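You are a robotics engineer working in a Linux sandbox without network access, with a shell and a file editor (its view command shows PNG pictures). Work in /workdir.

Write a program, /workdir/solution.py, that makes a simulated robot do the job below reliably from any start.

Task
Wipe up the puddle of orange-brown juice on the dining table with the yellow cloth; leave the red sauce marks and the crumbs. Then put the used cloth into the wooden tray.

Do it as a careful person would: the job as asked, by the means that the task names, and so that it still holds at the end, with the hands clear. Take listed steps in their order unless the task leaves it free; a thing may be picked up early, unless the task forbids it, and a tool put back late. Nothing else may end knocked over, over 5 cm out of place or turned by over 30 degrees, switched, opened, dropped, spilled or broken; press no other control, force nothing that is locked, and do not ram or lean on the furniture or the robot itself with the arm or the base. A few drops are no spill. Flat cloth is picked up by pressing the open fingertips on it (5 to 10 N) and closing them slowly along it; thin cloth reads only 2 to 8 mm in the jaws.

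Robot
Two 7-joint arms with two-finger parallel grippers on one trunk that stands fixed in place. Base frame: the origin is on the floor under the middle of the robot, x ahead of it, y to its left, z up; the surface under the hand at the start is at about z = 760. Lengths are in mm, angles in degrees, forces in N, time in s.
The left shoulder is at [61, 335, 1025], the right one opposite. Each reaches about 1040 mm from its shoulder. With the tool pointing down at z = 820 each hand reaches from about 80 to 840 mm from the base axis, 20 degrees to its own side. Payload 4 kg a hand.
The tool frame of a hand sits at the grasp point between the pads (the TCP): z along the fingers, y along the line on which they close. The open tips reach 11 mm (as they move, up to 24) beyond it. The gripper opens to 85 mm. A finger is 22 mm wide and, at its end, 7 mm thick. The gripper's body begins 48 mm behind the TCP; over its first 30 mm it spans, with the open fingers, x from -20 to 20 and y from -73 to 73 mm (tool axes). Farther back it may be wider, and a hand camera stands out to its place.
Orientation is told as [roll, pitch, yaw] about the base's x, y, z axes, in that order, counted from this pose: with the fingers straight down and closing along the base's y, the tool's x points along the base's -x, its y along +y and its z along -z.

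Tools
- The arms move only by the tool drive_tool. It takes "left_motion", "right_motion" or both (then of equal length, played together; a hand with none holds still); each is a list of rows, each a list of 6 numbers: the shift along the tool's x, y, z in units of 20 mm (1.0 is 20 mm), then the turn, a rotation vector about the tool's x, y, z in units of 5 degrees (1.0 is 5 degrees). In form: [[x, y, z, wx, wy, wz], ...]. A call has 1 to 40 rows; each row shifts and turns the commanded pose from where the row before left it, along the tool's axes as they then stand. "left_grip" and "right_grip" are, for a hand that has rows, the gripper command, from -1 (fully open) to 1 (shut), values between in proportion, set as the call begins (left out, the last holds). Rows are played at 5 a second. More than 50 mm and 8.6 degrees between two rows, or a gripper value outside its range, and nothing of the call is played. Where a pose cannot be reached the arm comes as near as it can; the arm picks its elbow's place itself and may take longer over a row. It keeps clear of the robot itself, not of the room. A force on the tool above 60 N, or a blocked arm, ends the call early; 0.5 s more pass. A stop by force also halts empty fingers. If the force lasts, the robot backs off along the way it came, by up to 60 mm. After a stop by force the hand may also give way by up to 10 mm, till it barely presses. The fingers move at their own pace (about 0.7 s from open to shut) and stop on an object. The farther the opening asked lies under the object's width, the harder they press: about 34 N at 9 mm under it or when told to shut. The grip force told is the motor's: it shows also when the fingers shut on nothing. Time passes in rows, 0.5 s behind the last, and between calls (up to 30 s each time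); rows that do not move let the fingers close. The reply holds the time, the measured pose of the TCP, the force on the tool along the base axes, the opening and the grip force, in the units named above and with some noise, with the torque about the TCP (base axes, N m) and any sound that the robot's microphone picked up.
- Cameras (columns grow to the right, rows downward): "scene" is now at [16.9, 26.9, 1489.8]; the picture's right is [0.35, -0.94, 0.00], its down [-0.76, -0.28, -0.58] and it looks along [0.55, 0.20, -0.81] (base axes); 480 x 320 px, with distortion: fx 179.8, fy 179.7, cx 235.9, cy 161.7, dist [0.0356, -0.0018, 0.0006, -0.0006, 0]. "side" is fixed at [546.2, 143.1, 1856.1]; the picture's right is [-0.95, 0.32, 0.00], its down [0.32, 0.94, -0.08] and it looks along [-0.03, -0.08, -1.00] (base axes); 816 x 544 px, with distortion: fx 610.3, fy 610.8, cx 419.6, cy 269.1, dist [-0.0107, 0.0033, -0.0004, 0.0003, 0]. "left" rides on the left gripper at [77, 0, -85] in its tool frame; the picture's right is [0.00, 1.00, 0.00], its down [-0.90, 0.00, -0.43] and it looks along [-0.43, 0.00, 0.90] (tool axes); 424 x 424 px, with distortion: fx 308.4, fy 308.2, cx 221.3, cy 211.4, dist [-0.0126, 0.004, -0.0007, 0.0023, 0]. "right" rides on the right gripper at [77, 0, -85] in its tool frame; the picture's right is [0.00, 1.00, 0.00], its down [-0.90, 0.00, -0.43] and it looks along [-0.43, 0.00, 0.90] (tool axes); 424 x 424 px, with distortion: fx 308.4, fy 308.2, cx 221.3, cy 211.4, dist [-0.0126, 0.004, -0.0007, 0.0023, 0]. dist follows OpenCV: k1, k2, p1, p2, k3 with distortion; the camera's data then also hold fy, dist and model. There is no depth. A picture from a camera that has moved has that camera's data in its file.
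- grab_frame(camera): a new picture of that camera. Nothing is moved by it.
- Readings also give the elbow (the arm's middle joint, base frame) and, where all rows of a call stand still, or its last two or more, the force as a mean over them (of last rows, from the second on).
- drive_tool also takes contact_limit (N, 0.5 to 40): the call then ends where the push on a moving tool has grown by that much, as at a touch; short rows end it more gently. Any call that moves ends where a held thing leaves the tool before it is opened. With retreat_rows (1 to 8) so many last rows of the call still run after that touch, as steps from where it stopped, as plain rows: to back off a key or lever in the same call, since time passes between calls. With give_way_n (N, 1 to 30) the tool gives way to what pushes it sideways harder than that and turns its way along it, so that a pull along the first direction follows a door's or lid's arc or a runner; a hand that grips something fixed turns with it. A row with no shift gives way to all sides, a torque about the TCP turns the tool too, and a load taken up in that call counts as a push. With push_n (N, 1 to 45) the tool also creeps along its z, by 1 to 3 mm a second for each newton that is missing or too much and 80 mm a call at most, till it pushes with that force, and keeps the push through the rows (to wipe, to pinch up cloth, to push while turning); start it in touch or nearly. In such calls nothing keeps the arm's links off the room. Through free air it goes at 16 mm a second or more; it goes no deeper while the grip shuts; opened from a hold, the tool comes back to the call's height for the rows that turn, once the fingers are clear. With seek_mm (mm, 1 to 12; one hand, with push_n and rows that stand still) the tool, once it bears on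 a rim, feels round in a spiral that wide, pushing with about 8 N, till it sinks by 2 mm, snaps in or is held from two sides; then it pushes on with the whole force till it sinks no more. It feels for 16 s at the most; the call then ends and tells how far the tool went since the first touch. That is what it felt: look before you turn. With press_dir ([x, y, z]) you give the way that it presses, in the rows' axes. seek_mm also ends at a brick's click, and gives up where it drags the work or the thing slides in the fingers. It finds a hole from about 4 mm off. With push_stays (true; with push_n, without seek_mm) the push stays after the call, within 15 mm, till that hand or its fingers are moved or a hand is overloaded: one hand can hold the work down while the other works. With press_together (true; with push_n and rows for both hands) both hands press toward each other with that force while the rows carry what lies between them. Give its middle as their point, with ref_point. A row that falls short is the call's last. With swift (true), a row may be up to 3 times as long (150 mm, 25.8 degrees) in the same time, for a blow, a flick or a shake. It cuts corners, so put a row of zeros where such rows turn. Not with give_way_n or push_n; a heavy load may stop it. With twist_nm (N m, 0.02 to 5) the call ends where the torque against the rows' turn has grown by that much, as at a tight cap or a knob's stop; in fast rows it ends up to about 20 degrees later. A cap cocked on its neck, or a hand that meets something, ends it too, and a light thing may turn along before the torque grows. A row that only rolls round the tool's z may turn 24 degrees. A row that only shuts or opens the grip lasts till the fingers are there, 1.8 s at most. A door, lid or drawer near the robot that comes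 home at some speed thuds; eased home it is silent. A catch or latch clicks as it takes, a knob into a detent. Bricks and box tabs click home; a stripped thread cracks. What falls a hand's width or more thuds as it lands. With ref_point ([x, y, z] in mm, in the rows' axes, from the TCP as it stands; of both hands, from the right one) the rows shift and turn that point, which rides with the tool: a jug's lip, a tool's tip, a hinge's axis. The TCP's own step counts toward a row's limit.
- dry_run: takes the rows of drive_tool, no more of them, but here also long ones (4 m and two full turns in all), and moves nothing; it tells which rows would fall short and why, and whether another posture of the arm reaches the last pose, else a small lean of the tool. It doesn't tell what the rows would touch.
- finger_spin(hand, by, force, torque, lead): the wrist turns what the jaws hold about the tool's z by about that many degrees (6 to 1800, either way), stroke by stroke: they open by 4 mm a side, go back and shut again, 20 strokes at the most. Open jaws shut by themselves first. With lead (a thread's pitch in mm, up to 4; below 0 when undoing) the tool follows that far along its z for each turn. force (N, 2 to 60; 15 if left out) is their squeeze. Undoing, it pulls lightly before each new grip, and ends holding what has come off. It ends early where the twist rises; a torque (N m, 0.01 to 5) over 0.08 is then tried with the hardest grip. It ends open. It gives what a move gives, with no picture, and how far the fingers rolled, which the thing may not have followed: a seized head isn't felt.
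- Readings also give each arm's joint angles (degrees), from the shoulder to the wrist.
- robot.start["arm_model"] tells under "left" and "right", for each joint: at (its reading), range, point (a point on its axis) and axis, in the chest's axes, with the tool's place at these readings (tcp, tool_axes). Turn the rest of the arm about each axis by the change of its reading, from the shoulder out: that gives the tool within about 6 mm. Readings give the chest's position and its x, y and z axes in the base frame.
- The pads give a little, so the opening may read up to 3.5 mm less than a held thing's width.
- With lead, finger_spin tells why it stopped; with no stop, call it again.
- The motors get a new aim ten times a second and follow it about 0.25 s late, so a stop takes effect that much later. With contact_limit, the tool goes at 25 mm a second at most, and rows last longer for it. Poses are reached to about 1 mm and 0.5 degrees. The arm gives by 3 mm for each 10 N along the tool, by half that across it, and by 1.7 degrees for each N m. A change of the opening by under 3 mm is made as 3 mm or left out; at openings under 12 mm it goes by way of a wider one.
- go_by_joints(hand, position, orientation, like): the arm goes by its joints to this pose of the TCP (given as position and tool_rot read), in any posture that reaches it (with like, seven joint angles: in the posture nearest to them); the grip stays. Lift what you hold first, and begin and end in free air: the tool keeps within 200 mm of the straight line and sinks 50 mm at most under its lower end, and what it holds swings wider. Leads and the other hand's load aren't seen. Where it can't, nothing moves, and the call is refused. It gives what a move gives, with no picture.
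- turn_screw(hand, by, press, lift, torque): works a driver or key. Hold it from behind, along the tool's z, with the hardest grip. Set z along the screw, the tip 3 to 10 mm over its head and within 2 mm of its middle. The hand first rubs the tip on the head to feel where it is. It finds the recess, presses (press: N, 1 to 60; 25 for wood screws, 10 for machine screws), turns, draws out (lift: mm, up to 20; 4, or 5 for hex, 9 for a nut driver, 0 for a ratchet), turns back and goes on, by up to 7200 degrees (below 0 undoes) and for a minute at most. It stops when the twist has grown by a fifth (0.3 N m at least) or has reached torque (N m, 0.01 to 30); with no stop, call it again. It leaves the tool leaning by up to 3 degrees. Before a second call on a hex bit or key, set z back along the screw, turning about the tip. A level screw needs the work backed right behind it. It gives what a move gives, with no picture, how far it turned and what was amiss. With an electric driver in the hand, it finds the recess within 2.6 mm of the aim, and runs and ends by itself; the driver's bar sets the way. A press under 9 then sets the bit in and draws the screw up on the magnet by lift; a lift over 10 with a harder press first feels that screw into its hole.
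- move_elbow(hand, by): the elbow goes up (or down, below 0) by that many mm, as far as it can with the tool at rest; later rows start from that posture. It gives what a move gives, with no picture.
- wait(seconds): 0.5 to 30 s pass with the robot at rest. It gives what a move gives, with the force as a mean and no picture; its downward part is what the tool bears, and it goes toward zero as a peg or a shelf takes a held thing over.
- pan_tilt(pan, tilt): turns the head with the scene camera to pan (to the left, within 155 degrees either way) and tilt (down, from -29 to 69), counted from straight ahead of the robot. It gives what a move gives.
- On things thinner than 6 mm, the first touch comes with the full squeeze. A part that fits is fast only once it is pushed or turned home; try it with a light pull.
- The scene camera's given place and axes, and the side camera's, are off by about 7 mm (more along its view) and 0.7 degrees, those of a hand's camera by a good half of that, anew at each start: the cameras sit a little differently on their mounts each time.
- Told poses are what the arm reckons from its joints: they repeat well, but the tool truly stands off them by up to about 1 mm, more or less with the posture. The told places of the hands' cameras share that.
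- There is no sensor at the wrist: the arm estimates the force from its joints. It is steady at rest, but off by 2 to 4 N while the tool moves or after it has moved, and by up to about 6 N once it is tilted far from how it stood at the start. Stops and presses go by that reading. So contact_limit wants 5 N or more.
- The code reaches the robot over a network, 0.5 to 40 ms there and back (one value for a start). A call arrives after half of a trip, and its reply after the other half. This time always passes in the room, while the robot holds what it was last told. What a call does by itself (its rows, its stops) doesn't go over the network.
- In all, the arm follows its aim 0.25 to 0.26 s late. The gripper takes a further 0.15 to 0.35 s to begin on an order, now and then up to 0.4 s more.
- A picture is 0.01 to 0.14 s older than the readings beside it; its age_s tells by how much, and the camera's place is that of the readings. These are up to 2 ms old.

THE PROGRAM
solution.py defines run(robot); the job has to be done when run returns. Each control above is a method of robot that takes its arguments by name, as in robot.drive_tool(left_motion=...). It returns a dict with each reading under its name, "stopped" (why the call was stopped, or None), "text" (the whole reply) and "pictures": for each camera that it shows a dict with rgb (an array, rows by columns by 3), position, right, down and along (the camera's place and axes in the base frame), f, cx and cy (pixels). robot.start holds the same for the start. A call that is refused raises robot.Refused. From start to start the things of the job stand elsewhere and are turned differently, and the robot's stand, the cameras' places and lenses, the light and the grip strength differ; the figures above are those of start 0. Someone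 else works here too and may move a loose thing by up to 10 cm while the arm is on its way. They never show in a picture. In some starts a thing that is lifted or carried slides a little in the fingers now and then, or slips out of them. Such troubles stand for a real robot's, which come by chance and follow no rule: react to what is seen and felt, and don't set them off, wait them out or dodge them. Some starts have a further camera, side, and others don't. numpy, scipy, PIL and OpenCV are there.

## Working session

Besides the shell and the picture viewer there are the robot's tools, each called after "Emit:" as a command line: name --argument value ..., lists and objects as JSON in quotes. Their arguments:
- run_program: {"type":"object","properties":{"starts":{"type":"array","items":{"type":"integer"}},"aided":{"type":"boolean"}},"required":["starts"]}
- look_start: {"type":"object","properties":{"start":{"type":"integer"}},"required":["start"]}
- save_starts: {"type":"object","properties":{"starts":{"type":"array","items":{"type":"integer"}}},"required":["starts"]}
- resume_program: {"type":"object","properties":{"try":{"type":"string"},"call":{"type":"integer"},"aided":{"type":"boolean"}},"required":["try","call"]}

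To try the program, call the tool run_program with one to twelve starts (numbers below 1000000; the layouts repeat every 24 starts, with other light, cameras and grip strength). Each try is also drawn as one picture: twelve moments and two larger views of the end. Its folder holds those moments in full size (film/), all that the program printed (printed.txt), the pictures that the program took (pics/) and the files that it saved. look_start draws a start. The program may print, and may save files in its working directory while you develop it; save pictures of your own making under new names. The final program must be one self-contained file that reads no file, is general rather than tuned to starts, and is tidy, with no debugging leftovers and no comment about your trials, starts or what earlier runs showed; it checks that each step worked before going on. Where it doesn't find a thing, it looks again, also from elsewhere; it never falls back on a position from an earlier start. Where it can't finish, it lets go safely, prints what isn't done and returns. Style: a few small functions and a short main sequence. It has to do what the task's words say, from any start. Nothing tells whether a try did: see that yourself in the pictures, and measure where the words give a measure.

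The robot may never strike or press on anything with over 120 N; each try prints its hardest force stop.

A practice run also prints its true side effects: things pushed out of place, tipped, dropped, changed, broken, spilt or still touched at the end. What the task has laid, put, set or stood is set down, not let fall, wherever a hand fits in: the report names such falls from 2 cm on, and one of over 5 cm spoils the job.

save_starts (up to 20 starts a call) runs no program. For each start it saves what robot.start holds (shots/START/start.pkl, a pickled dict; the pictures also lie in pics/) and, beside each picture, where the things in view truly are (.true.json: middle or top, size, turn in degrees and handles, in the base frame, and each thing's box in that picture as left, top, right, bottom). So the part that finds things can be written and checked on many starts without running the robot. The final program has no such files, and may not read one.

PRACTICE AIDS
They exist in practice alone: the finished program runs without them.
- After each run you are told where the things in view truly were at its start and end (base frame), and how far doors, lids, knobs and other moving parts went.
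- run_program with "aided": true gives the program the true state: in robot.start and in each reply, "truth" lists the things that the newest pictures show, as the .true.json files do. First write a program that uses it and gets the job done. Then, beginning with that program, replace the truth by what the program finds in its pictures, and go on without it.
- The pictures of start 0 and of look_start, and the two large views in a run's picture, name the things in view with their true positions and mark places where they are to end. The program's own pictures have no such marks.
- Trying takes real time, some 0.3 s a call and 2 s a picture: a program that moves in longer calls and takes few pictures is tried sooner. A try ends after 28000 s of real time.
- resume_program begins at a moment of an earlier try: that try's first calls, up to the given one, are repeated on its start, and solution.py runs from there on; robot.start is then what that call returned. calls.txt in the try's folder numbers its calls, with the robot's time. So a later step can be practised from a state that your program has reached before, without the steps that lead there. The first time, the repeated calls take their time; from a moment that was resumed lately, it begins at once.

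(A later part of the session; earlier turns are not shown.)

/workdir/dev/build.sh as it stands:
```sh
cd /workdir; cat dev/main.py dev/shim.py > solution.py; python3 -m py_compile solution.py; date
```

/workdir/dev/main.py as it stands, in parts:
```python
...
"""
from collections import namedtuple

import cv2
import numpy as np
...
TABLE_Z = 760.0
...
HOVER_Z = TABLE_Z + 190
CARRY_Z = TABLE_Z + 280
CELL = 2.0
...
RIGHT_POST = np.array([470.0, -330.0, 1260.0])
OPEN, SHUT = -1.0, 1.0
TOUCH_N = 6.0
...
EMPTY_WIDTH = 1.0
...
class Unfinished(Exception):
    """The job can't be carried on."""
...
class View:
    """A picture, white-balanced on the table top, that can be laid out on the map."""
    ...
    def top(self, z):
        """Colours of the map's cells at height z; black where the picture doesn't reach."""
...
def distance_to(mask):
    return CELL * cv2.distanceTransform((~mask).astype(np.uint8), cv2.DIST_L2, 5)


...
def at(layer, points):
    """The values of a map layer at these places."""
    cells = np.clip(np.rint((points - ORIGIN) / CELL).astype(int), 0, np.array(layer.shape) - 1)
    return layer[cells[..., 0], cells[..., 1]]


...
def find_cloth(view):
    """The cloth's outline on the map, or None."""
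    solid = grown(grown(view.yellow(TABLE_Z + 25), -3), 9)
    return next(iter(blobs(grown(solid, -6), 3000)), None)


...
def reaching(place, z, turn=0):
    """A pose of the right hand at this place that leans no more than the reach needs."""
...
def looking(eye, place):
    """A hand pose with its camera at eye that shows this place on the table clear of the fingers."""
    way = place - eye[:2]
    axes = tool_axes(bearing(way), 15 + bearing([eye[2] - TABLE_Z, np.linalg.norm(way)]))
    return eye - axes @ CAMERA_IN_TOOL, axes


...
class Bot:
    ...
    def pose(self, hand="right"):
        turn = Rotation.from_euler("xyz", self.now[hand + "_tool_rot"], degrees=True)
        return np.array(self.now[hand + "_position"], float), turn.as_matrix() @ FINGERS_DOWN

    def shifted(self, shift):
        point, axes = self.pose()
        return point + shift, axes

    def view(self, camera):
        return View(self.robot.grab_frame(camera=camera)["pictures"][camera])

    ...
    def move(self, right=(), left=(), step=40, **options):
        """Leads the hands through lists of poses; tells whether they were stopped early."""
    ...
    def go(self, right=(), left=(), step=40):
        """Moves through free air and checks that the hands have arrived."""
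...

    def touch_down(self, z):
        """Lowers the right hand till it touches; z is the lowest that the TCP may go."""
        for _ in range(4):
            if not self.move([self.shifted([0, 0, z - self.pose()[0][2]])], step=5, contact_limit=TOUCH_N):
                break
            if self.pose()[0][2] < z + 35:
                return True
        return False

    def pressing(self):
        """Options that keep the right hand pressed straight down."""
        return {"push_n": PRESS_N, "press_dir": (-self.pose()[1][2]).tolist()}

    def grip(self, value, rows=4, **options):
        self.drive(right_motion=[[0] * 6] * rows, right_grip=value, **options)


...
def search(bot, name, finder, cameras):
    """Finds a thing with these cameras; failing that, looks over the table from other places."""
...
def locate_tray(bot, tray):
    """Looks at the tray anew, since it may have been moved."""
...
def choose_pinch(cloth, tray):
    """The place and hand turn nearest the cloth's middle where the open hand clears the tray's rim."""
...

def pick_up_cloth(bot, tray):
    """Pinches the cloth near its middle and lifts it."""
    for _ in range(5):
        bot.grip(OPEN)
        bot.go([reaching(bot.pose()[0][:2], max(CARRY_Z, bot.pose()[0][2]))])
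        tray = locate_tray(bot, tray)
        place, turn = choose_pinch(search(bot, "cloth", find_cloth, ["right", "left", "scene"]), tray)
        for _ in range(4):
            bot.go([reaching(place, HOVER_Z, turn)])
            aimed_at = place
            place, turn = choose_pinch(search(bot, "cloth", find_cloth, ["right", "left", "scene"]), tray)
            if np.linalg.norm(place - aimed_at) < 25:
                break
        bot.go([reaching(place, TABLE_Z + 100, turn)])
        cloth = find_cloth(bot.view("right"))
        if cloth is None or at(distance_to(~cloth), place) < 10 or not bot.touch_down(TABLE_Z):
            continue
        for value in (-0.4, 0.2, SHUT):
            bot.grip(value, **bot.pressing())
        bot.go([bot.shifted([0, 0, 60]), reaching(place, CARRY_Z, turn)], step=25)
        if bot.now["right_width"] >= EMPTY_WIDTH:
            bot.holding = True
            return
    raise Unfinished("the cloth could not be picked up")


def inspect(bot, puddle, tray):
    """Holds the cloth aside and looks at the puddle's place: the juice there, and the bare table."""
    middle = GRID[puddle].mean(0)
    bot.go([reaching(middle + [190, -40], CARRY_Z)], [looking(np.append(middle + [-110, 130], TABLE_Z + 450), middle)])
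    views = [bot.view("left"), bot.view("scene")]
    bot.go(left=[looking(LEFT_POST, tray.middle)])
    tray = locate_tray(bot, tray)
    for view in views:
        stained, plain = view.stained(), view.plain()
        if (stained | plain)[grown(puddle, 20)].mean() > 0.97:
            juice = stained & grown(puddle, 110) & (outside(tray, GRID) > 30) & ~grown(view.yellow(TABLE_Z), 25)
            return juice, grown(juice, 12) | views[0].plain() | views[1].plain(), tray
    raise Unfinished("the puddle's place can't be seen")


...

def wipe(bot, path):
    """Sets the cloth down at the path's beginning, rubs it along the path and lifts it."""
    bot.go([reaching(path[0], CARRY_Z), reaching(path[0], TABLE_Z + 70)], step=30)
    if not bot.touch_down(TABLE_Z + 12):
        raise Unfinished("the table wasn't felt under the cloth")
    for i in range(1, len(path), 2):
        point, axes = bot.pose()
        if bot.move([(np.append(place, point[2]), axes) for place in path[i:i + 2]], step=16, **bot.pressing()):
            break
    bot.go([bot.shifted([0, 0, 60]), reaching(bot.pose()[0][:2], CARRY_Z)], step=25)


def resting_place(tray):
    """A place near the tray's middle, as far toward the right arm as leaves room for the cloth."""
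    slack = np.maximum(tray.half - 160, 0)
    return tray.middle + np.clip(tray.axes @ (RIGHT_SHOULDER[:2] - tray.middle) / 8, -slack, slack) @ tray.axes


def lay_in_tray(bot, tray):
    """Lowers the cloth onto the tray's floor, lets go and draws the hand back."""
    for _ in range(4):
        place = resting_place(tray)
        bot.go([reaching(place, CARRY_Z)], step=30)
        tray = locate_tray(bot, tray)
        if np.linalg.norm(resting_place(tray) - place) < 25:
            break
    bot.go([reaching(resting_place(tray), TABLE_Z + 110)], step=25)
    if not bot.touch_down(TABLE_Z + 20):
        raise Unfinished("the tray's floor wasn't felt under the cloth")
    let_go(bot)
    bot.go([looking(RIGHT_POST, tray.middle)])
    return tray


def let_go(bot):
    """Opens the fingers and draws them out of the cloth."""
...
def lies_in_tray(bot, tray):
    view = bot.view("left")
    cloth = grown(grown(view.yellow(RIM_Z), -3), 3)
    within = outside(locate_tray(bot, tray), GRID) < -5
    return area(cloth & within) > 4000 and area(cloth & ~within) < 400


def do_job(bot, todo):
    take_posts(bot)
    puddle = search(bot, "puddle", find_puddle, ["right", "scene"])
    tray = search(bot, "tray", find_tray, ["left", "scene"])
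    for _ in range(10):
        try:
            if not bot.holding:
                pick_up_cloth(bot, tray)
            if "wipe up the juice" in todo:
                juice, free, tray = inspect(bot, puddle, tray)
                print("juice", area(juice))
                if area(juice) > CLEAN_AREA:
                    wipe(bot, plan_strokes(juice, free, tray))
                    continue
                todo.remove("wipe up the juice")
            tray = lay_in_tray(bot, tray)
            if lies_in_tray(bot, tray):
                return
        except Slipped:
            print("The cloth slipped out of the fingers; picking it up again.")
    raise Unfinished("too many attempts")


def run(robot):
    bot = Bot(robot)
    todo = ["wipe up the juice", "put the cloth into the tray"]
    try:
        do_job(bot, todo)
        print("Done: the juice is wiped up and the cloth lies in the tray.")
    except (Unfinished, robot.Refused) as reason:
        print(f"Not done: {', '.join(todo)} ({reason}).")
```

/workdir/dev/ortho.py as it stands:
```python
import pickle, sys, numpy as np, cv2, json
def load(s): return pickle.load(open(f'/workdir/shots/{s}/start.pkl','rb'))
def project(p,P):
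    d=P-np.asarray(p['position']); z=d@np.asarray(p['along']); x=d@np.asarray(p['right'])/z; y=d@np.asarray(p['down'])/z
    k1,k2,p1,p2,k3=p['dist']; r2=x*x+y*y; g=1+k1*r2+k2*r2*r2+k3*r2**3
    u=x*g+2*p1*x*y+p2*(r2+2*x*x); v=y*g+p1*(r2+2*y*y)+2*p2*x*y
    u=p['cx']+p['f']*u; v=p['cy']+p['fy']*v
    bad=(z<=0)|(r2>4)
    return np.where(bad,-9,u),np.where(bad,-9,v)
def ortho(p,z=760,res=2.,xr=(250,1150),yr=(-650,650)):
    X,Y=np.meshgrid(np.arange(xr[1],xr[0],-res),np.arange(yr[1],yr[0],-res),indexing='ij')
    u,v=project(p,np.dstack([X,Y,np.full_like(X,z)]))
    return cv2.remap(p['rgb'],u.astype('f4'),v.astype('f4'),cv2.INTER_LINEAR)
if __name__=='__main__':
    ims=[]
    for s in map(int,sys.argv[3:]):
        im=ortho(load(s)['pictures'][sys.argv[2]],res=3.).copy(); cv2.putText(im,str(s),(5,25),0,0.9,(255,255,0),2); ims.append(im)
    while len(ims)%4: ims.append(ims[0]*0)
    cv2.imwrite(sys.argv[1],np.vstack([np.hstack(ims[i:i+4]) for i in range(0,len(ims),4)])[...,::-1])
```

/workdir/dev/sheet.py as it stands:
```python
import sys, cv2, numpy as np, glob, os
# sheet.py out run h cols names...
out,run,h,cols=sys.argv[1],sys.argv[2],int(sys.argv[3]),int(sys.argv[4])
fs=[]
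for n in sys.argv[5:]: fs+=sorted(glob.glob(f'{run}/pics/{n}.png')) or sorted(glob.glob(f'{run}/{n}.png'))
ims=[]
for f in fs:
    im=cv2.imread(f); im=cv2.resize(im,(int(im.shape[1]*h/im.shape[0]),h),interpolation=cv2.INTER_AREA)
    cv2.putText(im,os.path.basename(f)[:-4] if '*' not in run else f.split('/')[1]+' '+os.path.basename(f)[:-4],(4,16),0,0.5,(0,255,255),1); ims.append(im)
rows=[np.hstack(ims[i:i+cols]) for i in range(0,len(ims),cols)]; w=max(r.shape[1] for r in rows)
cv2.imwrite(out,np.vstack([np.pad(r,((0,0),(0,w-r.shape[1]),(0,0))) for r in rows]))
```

```bash
cd /workdir && head -16 runs/004_start0/printed.txt | cut -c1-150; ls runs/004_start0/pics/*.png | xargs -n1 basename | tr '\n' ' '; python3 dev/sheet.py dev/s.png runs/004_start0 300 5 '0[0-9][1-9]_*' '0[1-9]0_*'
```

```text
#1 t4.8 take_posts/go R[462 -336 1146|0 37 -147] F[-2 1 -1] w85.2 L[478 469 1146]
#2 t6.0 take_posts R[462 -336 1146|0 37 -147] F[-2 1 -0] w85.2
#3 pic right search/view
#4 pic left search/view
#5 t8.1 pick_up_cloth/grip R[462 -335 1146|0 37 -147] F[-2 1 -0] w85.2
#6 t10.4 pick_up_cloth/go R[462 -336 1145|0 -0 179] F[-1 2 0] w85.2
#7 pic left pick_up_cloth/locate_tray/search/view
#8 pic right pick_up_cloth/search/view
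#9 pic left pick_up_cloth/search/view
#10 t14.2 pick_up_cloth/go R[707 -185 952|0 2 -167] F[-0 1 2] w85.2
#11 pic right pick_up_cloth/search/view
#12 t15.7 pick_up_cloth/go R[718 -200 860|-0 0 -168] F[-2 0 2] w85.2
#13 pic right pick_up_cloth/view
#14 t20.4 pick_up_cloth/touch_down R[719 -200 772|-0 0 -168] F[-1 2 3] w85.2 STOP stopped in row 20 (right hand): the force on the tool changed by as 
#15 t22.6 pick_up_cloth/grip R[721 -200 780|0 1 -168] F[-0 -0 7] w59.6
#16 t24.7 pick_up_cloth/grip R[721 -200 785|-0 0 -169] F[-0 0 7] w33.6
000_left.png 000_right.png 000_scene.png 000_side.png 004_right.png 005_left.png 008_left.png 009_right.png 010_left.png 013_right.png 015_right.png 025_left.png 026_scene.png 028_left.png 041_left.png 042_scene.png 044_left.png 047_left.png 058_left.png 059_left.png 
```

View /workdir/dev/s.png

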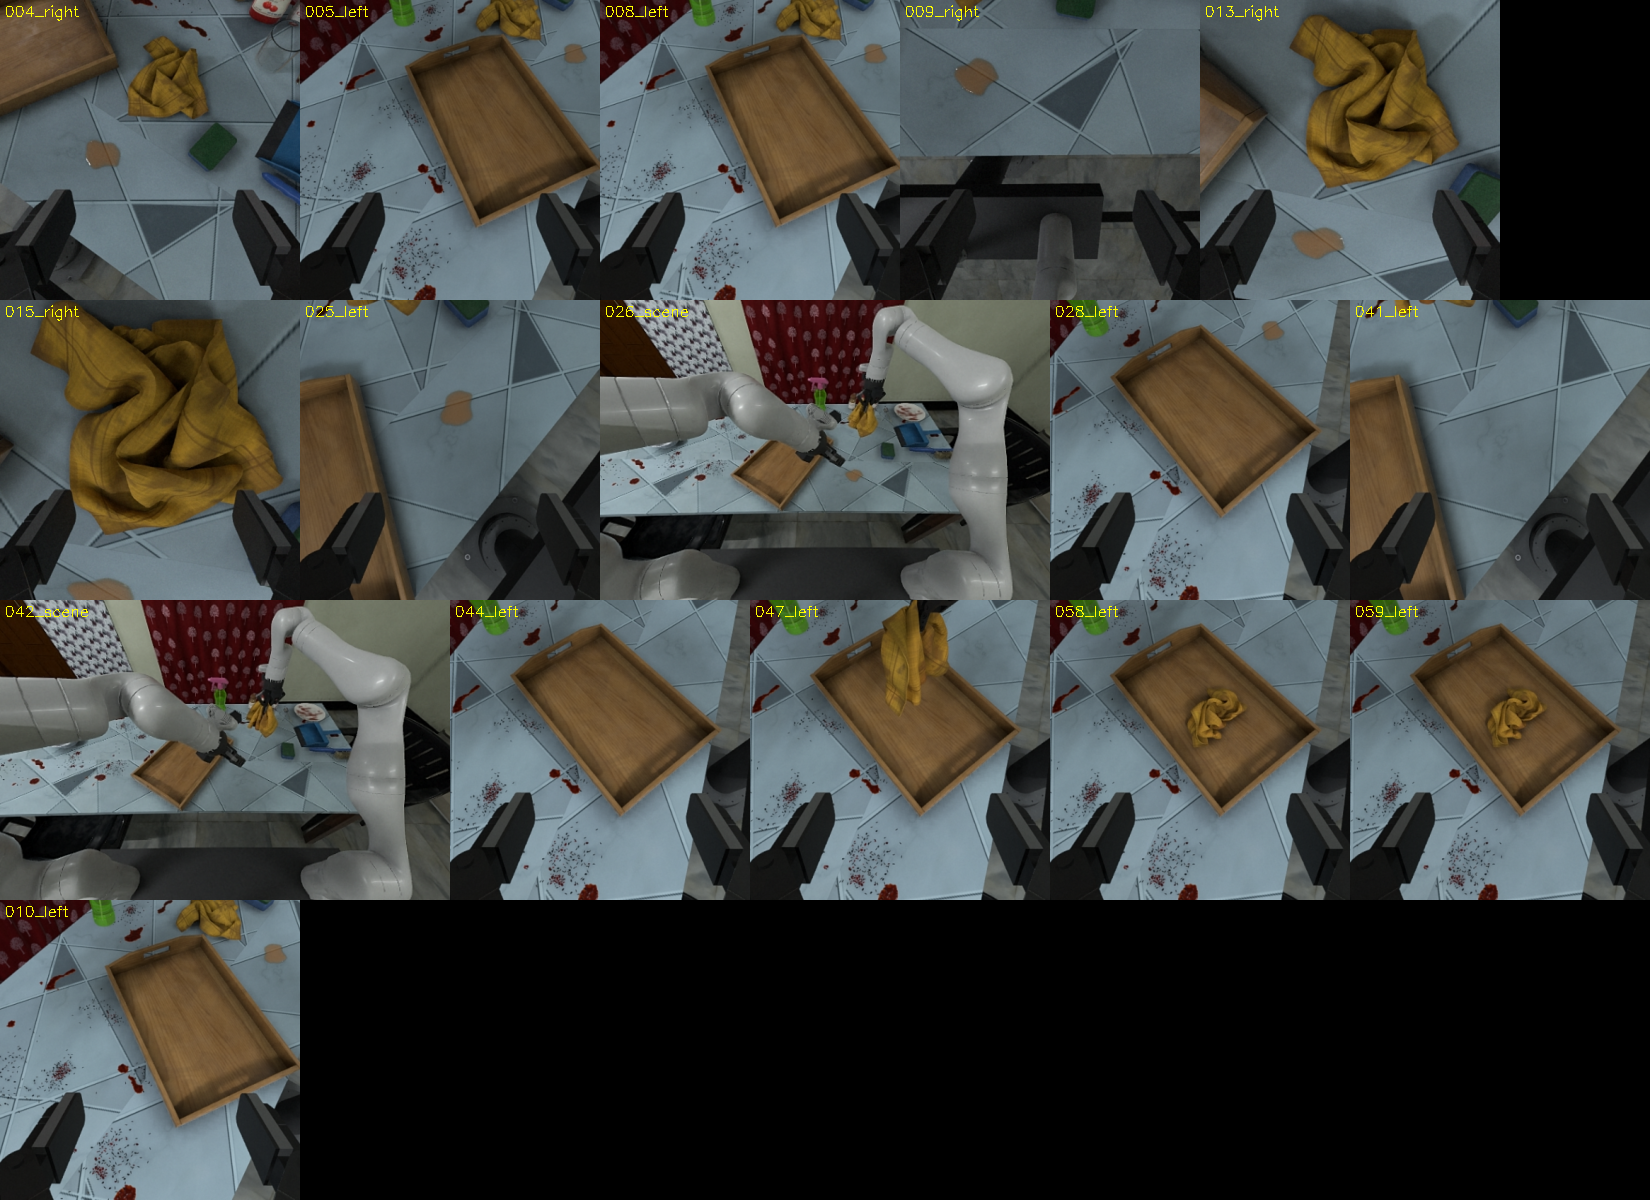

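View /workdir/runs/004_start0/film.png

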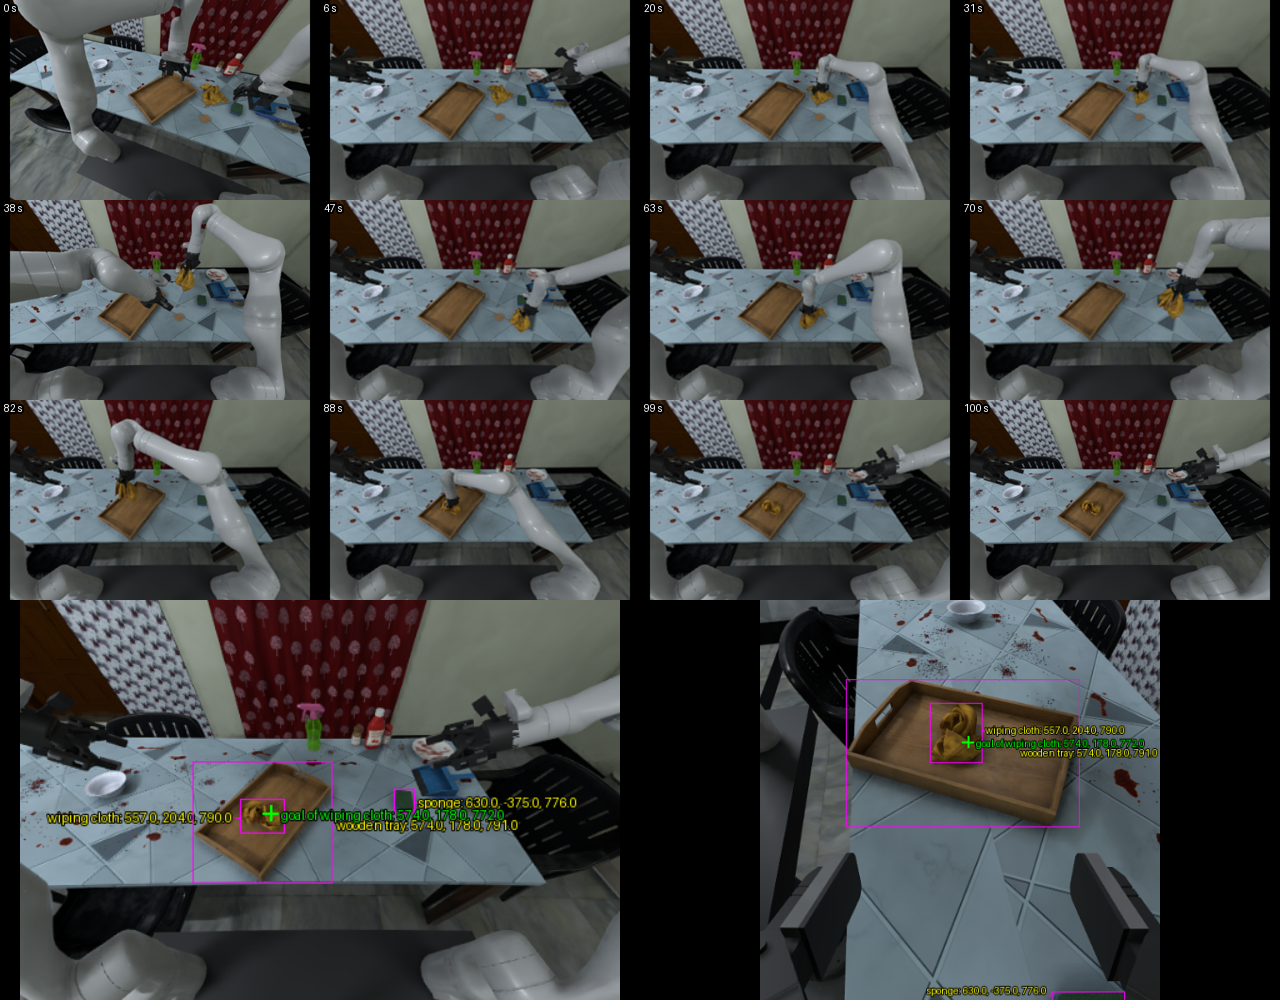

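```bash
cd /workdir && python3 - <<'EOF'
import sys; sys.path.insert(0,'dev')
from ortho import *; from pic import pic
import main as M
run='runs/004_start0'; top=[];bot=[]
for n in ['025_left','041_left','042_scene']:
    o=ortho(pic(run,n),res=1.6,xr=(250,750),yr=(-450,50)).astype('f4')
    o=o/np.median(o[100:220,100:220].reshape(-1,3),0)
    top.append(np.clip(o*140,0,255).astype('u1'))
    w=(o[...,0]-o[...,2])/(o[...,0]+o[...,2]+1e-3)
    top.append(cv2.cvtColor(np.clip(64+w*1500,0,255).astype('u1'),cv2.COLOR_GRAY2RGB))
for n in ['047_left','058_left','015_right']:
    v=M.View(pic(run,n)); h,s,val=cv2.split(cv2.cvtColor(v.rgb,cv2.COLOR_RGB2HSV))
    y=(h>30.5)&(h<50)&(s>.68)&(val>.15); b=(h>16)&(h<30.5)&(s>.3)&(s<.9)&(val>.15)
    m=np.zeros(v.rgb.shape,'u1'); m[y]=(255,255,0); m[b]=(120,60,0); m[b&(s>.72)]=(255,0,0)
    for im in (np.clip(v.rgb*140,0,255).astype('u1'),m): bot.append(cv2.resize(im,(313,313),interpolation=cv2.INTER_AREA))
cv2.imwrite('dev/s.png',np.vstack([np.hstack(top),np.hstack(bot)])[...,::-1])
EOF
```

```text
(no output)
```

View /workdir/dev/s.png

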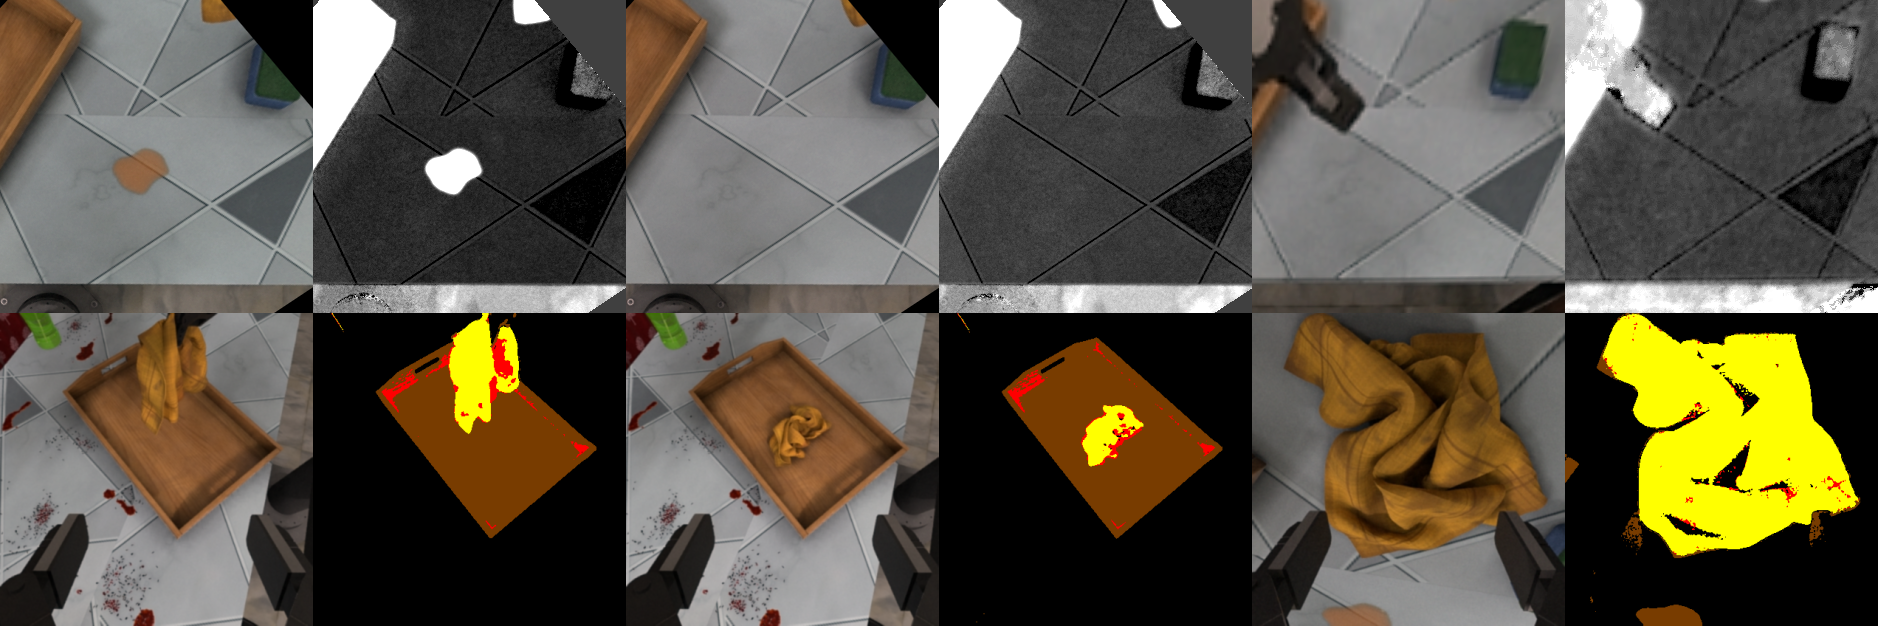

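```bash
cd /workdir && python3 - <<'EOF'
s=open('dev/main.py').read()
s=s.replace('''    return CELL * cv2.distanceTransform((~mask).astype(np.uint8), cv2.DIST_L2, 5)''','''    return CELL * np.minimum(cv2.distanceTransform((~mask).astype(np.uint8), cv2.DIST_L2, 5), 1e4)''')
a=s.index('    def touch_down'); b=s.index('    def pressing')
s=s[:a]+'''    def touch_down(self, z):
        """Lowers the right hand, to z at most; tells whether it touched within 35 mm of that."""
        for _ in range(3):
            if not self.move([self.shifted([0, 0, z - self.pose()[0][2]])], step=5, contact_limit=TOUCH_N):
                break
            if self.pose()[0][2] < z + 35:
                return True
            if self.now["right_contact_force"][2] > 1.5 * TOUCH_N:
                break
        return False

    def rise(self):
        self.go([self.shifted([0, 0, 60]), reaching(self.pose()[0][:2], CARRY_Z)], step=25)

'''+s[b:]
a=s.index('def pick_up_cloth'); b=s.index('def inspect')
s=s[:a]+'''def hover_over_cloth(bot, tray):
    """Brings the open hand over the cloth, following it if it is moved; gives the pinch to take."""
    for _ in range(5):
        cloth = search(bot, "cloth", find_cloth, ["right", "left", "scene"])
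        place, turn = choose_pinch(cloth, locate_tray(bot, tray))
        if np.linalg.norm(bot.pose()[0] - [*place, HOVER_Z]) < 30:
            break
        bot.go([reaching(place, HOVER_Z, turn)])
    return place, turn


def pick_up_cloth(bot, tray):
    """Presses the open fingers on the cloth, closes them along it and lifts it."""
    for _ in range(5):
        place, turn = hover_over_cloth(bot, tray)
        bot.go([reaching(place, TABLE_Z + 100, turn)])
        cloth = find_cloth(bot.view("right"))
        if cloth is not None and at(distance_to(~cloth), place) > 10 and bot.touch_down(TABLE_Z):
            for value in (-0.4, 0.2, SHUT):
                bot.grip(value, **bot.pressing())
            bot.rise()
            bot.holding = bot.now["right_width"] >= EMPTY_WIDTH
            if bot.holding:
                return
        let_go(bot)
    raise Unfinished("the cloth could not be picked up")


'''+s[b:]
a=s.index('def wipe('); b=s.index('def resting_place')
s=s[:a]+'''def wipe(bot, path):
    """Sets the cloth down at the path's beginning, rubs it along the path and lifts it."""
    bot.go([reaching(path[0], CARRY_Z), reaching(path[0], TABLE_Z + 70)], step=30)
    if bot.touch_down(TABLE_Z + 12):
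        for i in range(1, len(path), 2):
            point, axes = bot.pose()
            stroke = [(np.append(place, point[2]), axes) for place in path[i:i + 2]]
            if bot.move(stroke, step=16, **bot.pressing()):
                break
    bot.rise()


'''+s[b:]
s=s.replace('''    if not bot.touch_down(TABLE_Z + 20):
        raise Unfinished("the tray's floor wasn't felt under the cloth")
    let_go(bot)
    bot.go([looking(RIGHT_POST, tray.middle)])
    return tray
''','''    if bot.touch_down(TABLE_Z + 20):
        let_go(bot)
        bot.go([looking(RIGHT_POST, tray.middle)])
    else:
        bot.rise()
    return tray
''')
s=s.replace("            if lies_in_tray(bot, tray):","            if not bot.holding and lies_in_tray(bot, tray):")
s=s.replace('''picking it up again.")
''','''picking it up again.")
            let_go(bot)
''')
s=s.replace('''def run(robot):''','''def give_up(bot):
    """Sets the cloth down where it hangs, if it is held, and frees the hand."""
    with suppress(Slipped, bot.robot.Refused):
        if bot.holding:
            bot.touch_down(TABLE_Z + 12)
    with suppress(bot.robot.Refused):
        let_go(bot)


def run(robot):''')
s=s.replace('''        print(f"Not done:''','''        give_up(bot)
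        print(f"Not done:''')
s=s.replace("from collections import namedtuple\n","from collections import namedtuple\nfrom contextlib import suppress\n")
open('dev/main.py','w').write(s)
EOF
sh dev/build.sh
```

```text
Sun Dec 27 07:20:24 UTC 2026
```

Emit:
run_program --starts '[49,50,51,52,54,58,59,60,64,66,70,71]'

```text
start 49: the program ran to its end; ended at 95 s after 44 calls; force stops 0; side effects: none; picture: runs/005_start49/film.png
truly, at the start (base frame, mm): wiping cloth middle [783.0, -253.0, 777.0], its own corners [[819.0, -142.0, 761.0], [861.0, -265.0, 761.0], [745.0, -354.0, 761.0], [643.0, -218.0, 761.0]], 30% lying open; wooden tray middle [697.0, 181.0, 791.0], turned -175.0 degrees; sponge middle [680.0, -425.0, 776.0]
truly, at the end (base frame, mm): wiping cloth middle [622.0, 203.0, 788.0], its own corners [[619.0, 197.0, 770.0], [703.0, 226.0, 773.0], [658.0, 211.0, 770.0], [566.0, 145.0, 770.0]], 17% lying open; wooden tray middle [697.0, 181.0, 791.0], turned -175.0 degrees; sponge middle [680.0, -425.0, 776.0]
truly, parts that move: tomato ketchup bottle flip lid turns from 0 (shut) to 150 (open) degrees: -0 at the start, -0 to -0 on the way, -0 at the end
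loth/go R[766 -252 860|-0 6 -174] F[-0 -1 -1] w85.2
#11 pic right pick_up_cloth/view
#12 t16.4 pick_up_cloth/touch_down R[767 -252 773|-0 6 -174] F[-1 -2 1] w85.2 STOP stopped in row 20 (right hand): the force on the tool changed by as much as was asked; the commanded pose now 
#13 t18.6 pick_up_cloth/grip R[769 -252 781|0 6 -173] F[2 -1 7] w59.5
#14 t20.7 pick_up_cloth/grip R[769 -252 785|0 6 -173] F[0 -0 7] w33.5
#15 t26.8 pick_up_cloth/grip R[769 -252 786|0 6 -173] F[-1 -2 7] w6.5
#16 t29.7 pick_up_cloth/rise/go R[768 -252 1034|0 18 -174] F[-1 -0 -0] w5.2
#17 t33.6 inspect/go R[721 -260 1040|-0 8 -174] F[-1 0 -1] w5.2 L[412 -81 1095]
#18 pic left inspect/view
#19 pic scene inspect/view
#20 t38.3 inspect/go R[721 -260 1040|-0 8 -174] F[1 0 -0] w5.2 L[481 465 1148]
#21 pic left inspect/locate_tray/search/view
juice 4592.0
#22 t43.1 wipe/go R[502 -380 830|0 -0 175] F[-0 -1 -0] w5.2
#23 t45.9 wipe/touch_down R[503 -381 786|0 -0 175] F[-0 -0 3] w5.2 STOP stopped in row 11 (right hand): the force on the tool changed by as much as was asked; the commanded pose now 
#24 t50.2 wipe R[568 -128 786|0 -0 174] F[-3 -2 7] w5.2
#25 t54.7 wipe R[484 -377 786|0 0 175] F[2 -1 7] w5.2
#26 t59.0 wipe R[544 -122 786|0 0 174] F[-3 -0 8] w5.2
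#27 t63.0 wipe R[504 -379 786|0 0 175] F[1 1 5] w5.2
#28 t65.7 wipe/rise/go R[503 -380 1036|-0 -0 174] F[-0 0 -1] w5.2
#29 t70.1 inspect/go R[721 -259 1040|0 8 -173] F[0 0 -1] w5.2 L[411 -79 1097]
#30 pic left inspect/view
#31 pic scene inspect/view
#32 t73.9 inspect/go R[721 -259 1040|0 8 -173] F[1 -1 -1] w5.2 L[479 466 1146]
#33 pic left inspect/locate_tray/search/view
juice 0.0
#34 t78.6 lay_in_tray/go R[624 183 1041|-0 26 -138] F[-1 -0 -1] w4.8
#35 pic left lay_in_tray/locate_tray/search/view
#36 t80.8 lay_in_tray/go R[623 182 870|0 16 -137] F[-0 -1 -0] w4.8
#37 t84.9 lay_in_tray/touch_down R[624 182 800|0 16 -137] F[-0 0 2] w4.8 STOP stopped in row 18 (right hand): the force on the tool changed by as much as was asked; the commanded pose now 
#38 t85.6 lay_in_tray/let_go R[623 181 805|0 16 -137] F[0 -0 0] w4.8
#39 t88.1 lay_in_tray/let_go/grip R[623 181 805|0 16 -137] F[0 -1 0] w84.5
#40 t89.8 lay_in_tray/let_go R[609 168 892|0 16 -137] F[-1 0 -1] w84.8
#41 t91.7 lay_in_tray/let_go R[608 169 1041|0 22 -137] F[-1 -1 -2] w84.5
#42 t95.2 lay_in_tray/go R[488 -292 1152|0 64 -113] F[-2 -1 -1] w84.8
#43 pic left lies_in_tray/view
#44 pic left lies_in_tray/locate_tray/search/view
Done: the juice is wiped up and the cloth lies in the tray.

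start 50: the program ran to its end; ended at 89 s after 44 calls; force stops 0; side effects: none; picture: runs/005_start50/film.png
truly, at the start (base frame, mm): wiping cloth middle [783.0, -153.0, 777.0], its own corners [[819.0, -42.0, 761.0], [861.0, -165.0, 761.0], [745.0, -254.0, 761.0], [643.0, -118.0, 761.0]], 30% lying open; wooden tray middle [717.0, 278.0, 791.0], turned -58.0 degrees
truly, at the end (base frame, mm): wiping cloth middle [751.0, 270.0, 789.0], its own corners [[742.0, 271.0, 770.0], [840.0, 298.0, 773.0], [800.0, 260.0, 770.0], [709.0, 232.0, 770.0]], 17% lying open; wooden tray middle [717.0, 278.0, 791.0], turned -58.0 degrees; sponge middle [680.0, -325.0, 776.0]
truly, parts that move: tomato ketchup bottle flip lid turns from 0 (shut) to 150 (open) degrees: -0 at the start, -0 to -0 on the way, -0 at the end; spray trigger turns from 0 (shut) to 20 (open) degrees: -0 at the start, -0 to -0 on the way, -0 at the end

#10 t12.0 pick_up_cloth/go R[767 -150 859|0 10 -165] F[1 1 0] w85.3
#11 pic right pick_up_cloth/view
#12 t16.8 pick_up_cloth/touch_down R[768 -150 774|-0 10 -165] F[0 1 1] w85.3 STOP stopped in row 20 (right hand): the force on the tool changed by as much as was asked; the commanded pose now 
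#13 t19.3 pick_up_cloth/grip R[769 -148 782|-0 11 -165] F[1 2 8] w59.5
#14 t21.5 pick_up_cloth/grip R[770 -148 786|0 10 -165] F[1 2 7] w34.0
#15 t24.0 pick_up_cloth/grip R[769 -148 787|-0 11 -166] F[1 2 7] w4.8
#16 t26.9 pick_up_cloth/rise/go R[770 -149 1033|0 19 -165] F[1 0 -0] w4.8
#17 t30.1 inspect/go R[722 -156 1041|0 12 -165] F[-1 0 0] w4.8 L[413 22 1096]
#18 pic left inspect/view
#19 pic scene inspect/view
#20 t33.6 inspect/go R[722 -156 1041|0 12 -165] F[-0 2 1] w4.8 L[479 473 1146]
#21 pic left inspect/locate_tray/search/view
juice 4544.0
#22 t38.3 wipe/go R[483 -277 829|-0 0 -172] F[2 2 -1] w4.8
#23 t41.0 wipe/touch_down R[483 -277 787|-0 0 -172] F[-0 1 1] w4.8 STOP stopped in row 11 (right hand): the force on the tool changed by as much as was asked; the commanded pose now 
#24 t45.4 wipe R[592 -42 787|-0 0 -172] F[-4 3 7] w4.8
#25 t49.9 wipe R[464 -270 787|-0 1 -172] F[4 1 7] w4.8
#26 t54.2 wipe R[567 -34 787|-0 0 -172] F[-3 1 8] w4.8
#27 t58.1 wipe R[484 -278 787|-0 0 -172] F[2 4 7] w4.8
#28 t60.9 wipe/rise/go R[483 -278 1036|0 -0 -172] F[1 1 -2] w4.8
#29 t64.0 inspect/go R[722 -157 1039|0 12 -165] F[-0 3 0] w4.8 L[412 22 1097]
#30 pic left inspect/view
#31 pic scene inspect/view
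#32 t67.3 inspect/go R[722 -157 1039|0 12 -165] F[0 2 1] w4.8 L[482 473 1147]
#33 pic left inspect/locate_tray/search/view
juice 0.0
#34 t71.5 lay_in_tray/go R[738 252 1040|-0 50 -140] F[2 2 0] w4.8
#35 pic left lay_in_tray/locate_tray/search/view
#36 t73.9 lay_in_tray/go R[738 251 871|0 42 -139] F[1 1 0] w4.8
#37 t77.9 lay_in_tray/touch_down R[739 251 800|0 42 -139] F[2 -0 4] w4.8 STOP stopped in row 18 (right hand): the force on the tool changed by as much as was asked; the commanded pose now 
#38 t78.7 lay_in_tray/let_go R[738 251 804|-0 42 -139] F[1 2 1] w4.8
#39 t81.4 lay_in_tray/let_go/grip R[738 251 806|-0 42 -139] F[2 2 0] w84.7
#40 t83.1 lay_in_tray/let_go R[703 220 878|-0 42 -139] F[2 1 2] w84.7
#41 t85.2 lay_in_tray/let_go R[702 220 1040|0 40 -139] F[1 3 -0] w84.7
#42 t88.9 lay_in_tray/go R[489 -284 1157|0 67 -113] F[2 1 0] w84.7
#43 pic left lies_in_tray/view
#44 pic left lies_in_tray/locate_tray/search/view
Done: the juice is wiped up and the cloth lies in the tray.

start 51: the program ran to its end; ended at 91 s after 44 calls; force stops 0; side effects: none; picture: runs/005_start51/film.png
truly, at the start (base frame, mm): wiping cloth middle [833.0, -203.0, 777.0], its own corners [[869.0, -92.0, 761.0], [911.0, -215.0, 761.0], [795.0, -303.0, 761.0], [693.0, -168.0, 761.0]], 30% lying open; wooden tray middle [778.0, 289.0, 791.0], turned 2.0 degrees
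truly, at the end (base frame, mm): wiping cloth middle [718.0, 312.0, 788.0], its own corners [[690.0, 332.0, 770.0], [795.0, 362.0, 773.0], [767.0, 308.0, 770.0], [680.0, 301.0, 770.0]], 16% lying open; wooden tray middle [778.0, 289.0, 791.0], turned 3.0 degrees
truly, parts that move: tomato ketchup bottle flip lid turns from 0 (shut) to 150 (open) degrees: -0 at the start, -0 to -0 on the way, -0 at the end; spray trigger turns from 0 (shut) to 20 (open) degrees: -0 at the start, -0 to -0 on the way, -0 at the end
/go R[820 -202 860|-0 16 -170] F[-0 -0 -1] w85.1
#11 pic right pick_up_cloth/view
#12 t17.0 pick_up_cloth/touch_down R[822 -202 774|0 16 -170] F[-1 0 0] w85.1 STOP stopped in row 21 (right hand): the force on the tool changed by as much as was asked; the commanded pose now 
#13 t19.1 pick_up_cloth/grip R[824 -202 782|0 17 -170] F[1 1 8] w59.9
#14 t21.9 pick_up_cloth/grip R[824 -202 786|0 17 -170] F[-1 -0 7] w34.4
#15 t24.6 pick_up_cloth/grip R[824 -202 787|0 17 -170] F[-0 -1 6] w4.8
#16 t27.3 pick_up_cloth/rise/go R[824 -201 1033|0 27 -170] F[-1 -1 -1] w4.4
#17 t30.7 inspect/go R[775 -212 1040|-0 20 -170] F[0 -1 -1] w4.4 L[466 -32 1096]
#18 pic left inspect/view
#19 pic scene inspect/view
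#20 t34.1 inspect/go R[775 -212 1040|-0 20 -170] F[0 1 -2] w4.4 L[485 472 1149]
#21 pic left inspect/locate_tray/search/view
juice 4668.0
#22 t38.3 wipe/go R[689 -49 831|0 0 -156] F[-0 0 -1] w4.4
#23 t41.0 wipe/touch_down R[690 -49 792|0 0 -156] F[1 0 1] w4.4 STOP stopped in row 11 (right hand): the force on the tool changed by as much as was asked; the commanded pose now 
#24 t45.2 wipe R[510 -224 789|0 1 -156] F[2 -1 8] w4.4
#25 t49.7 wipe R[704 -62 789|-0 0 -156] F[-0 2 6] w4.4
#26 t53.8 wipe R[532 -242 789|0 1 -156] F[2 -1 7] w4.4
#27 t57.5 wipe R[685 -48 789|0 0 -156] F[-1 -1 8] w4.4
#28 t60.3 wipe/rise/go R[685 -48 1034|0 12 -155] F[-1 1 -3] w4.4
#29 t64.2 inspect/go R[776 -210 1040|-0 20 -170] F[-0 -1 -1] w4.4 L[466 -31 1096]
#30 pic left inspect/view
#31 pic scene inspect/view
#32 t68.3 inspect/go R[776 -210 1040|-0 20 -170] F[-1 -1 -1] w4.4 L[489 469 1147]
#33 pic left inspect/locate_tray/search/view
juice 0.0
#34 t73.0 lay_in_tray/go R[712 288 1040|0 50 -136] F[0 -2 0] w4.4
#35 pic left lay_in_tray/locate_tray/search/view
#36 t75.4 lay_in_tray/go R[707 288 870|0 42 -136] F[1 -0 -1] w4.4
#37 t79.6 lay_in_tray/touch_down R[708 289 798|0 42 -136] F[0 0 2] w4.4 STOP stopped in row 18 (right hand): the force on the tool changed by as much as was asked; the commanded pose now 
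#38 t81.0 lay_in_tray/let_go R[709 288 804|-0 42 -136] F[0 0 0] w4.4
#39 t83.8 lay_in_tray/let_go/grip R[707 288 804|-0 42 -136] F[-1 -2 1] w84.7
#40 t85.5 lay_in_tray/let_go R[675 256 876|-0 42 -136] F[0 -1 -1] w84.7
#41 t87.4 lay_in_tray/let_go R[673 257 1039|0 40 -136] F[-1 -1 -0] w84.7
#42 t91.2 lay_in_tray/go R[494 -284 1159|1 69 -117] F[1 -0 2] w84.7
#43 pic left lies_in_tray/view
#44 pic left lies_in_tray/locate_tray/search/view
Done: the juice is wiped up and the cloth lies in the tray.

start 52: the program ran to its end; ended at 93 s after 44 calls; force stops 0; side effects: none; picture: runs/005_start52/film.png
truly, at the start (base frame, mm): wiping cloth middle [733.0, -253.0, 777.0], its own corners [[769.0, -142.0, 761.0], [811.0, -265.0, 761.0], [695.0, -354.0, 761.0], [593.0, -218.0, 761.0]], 30% lying open; wooden tray middle [624.0, 138.0, 791.0], turned 139.0 degrees
truly, at the end (base frame, mm): wiping cloth middle [622.0, 150.0, 789.0], its own corners [[634.0, 144.0, 770.0], [647.0, 106.0, 771.0], [648.0, 148.0, 772.0], [570.0, 120.0, 770.0]], 15% lying open; wooden tray middle [624.0, 138.0, 791.0], turned 139.0 degrees; sponge middle [630.0, -425.0, 776.0]
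truly, parts that move: tomato ketchup bottle flip lid turns from 0 (shut) to 150 (open) degrees: -0 at the start, -0 to -0 on the way, -0 at the end
rch/view
#10 t11.6 pick_up_cloth/go R[718 -248 860|0 0 -172] F[1 1 0] w85.3
#11 pic right pick_up_cloth/view
#12 t16.5 pick_up_cloth/touch_down R[719 -248 773|0 0 -173] F[1 1 1] w85.3 STOP stopped in row 21 (right hand): the force on the tool changed by as much as was asked; the commanded pose now 
#13 t18.6 pick_up_cloth/grip R[720 -248 781|-0 1 -172] F[2 2 7] w59.2
#14 t20.8 pick_up_cloth/grip R[720 -248 785|-0 1 -172] F[1 1 8] w33.2
#15 t23.3 pick_up_cloth/grip R[720 -248 786|-0 1 -172] F[-0 1 7] w4.8
#16 t26.0 pick_up_cloth/rise/go R[720 -248 1036|-0 7 -172] F[-0 1 -1] w4.8
#17 t30.9 inspect/go R[672 -259 1040|0 0 -173] F[1 1 0] w4.8 L[363 -79 1097]
#18 pic left inspect/view
#19 pic scene inspect/view
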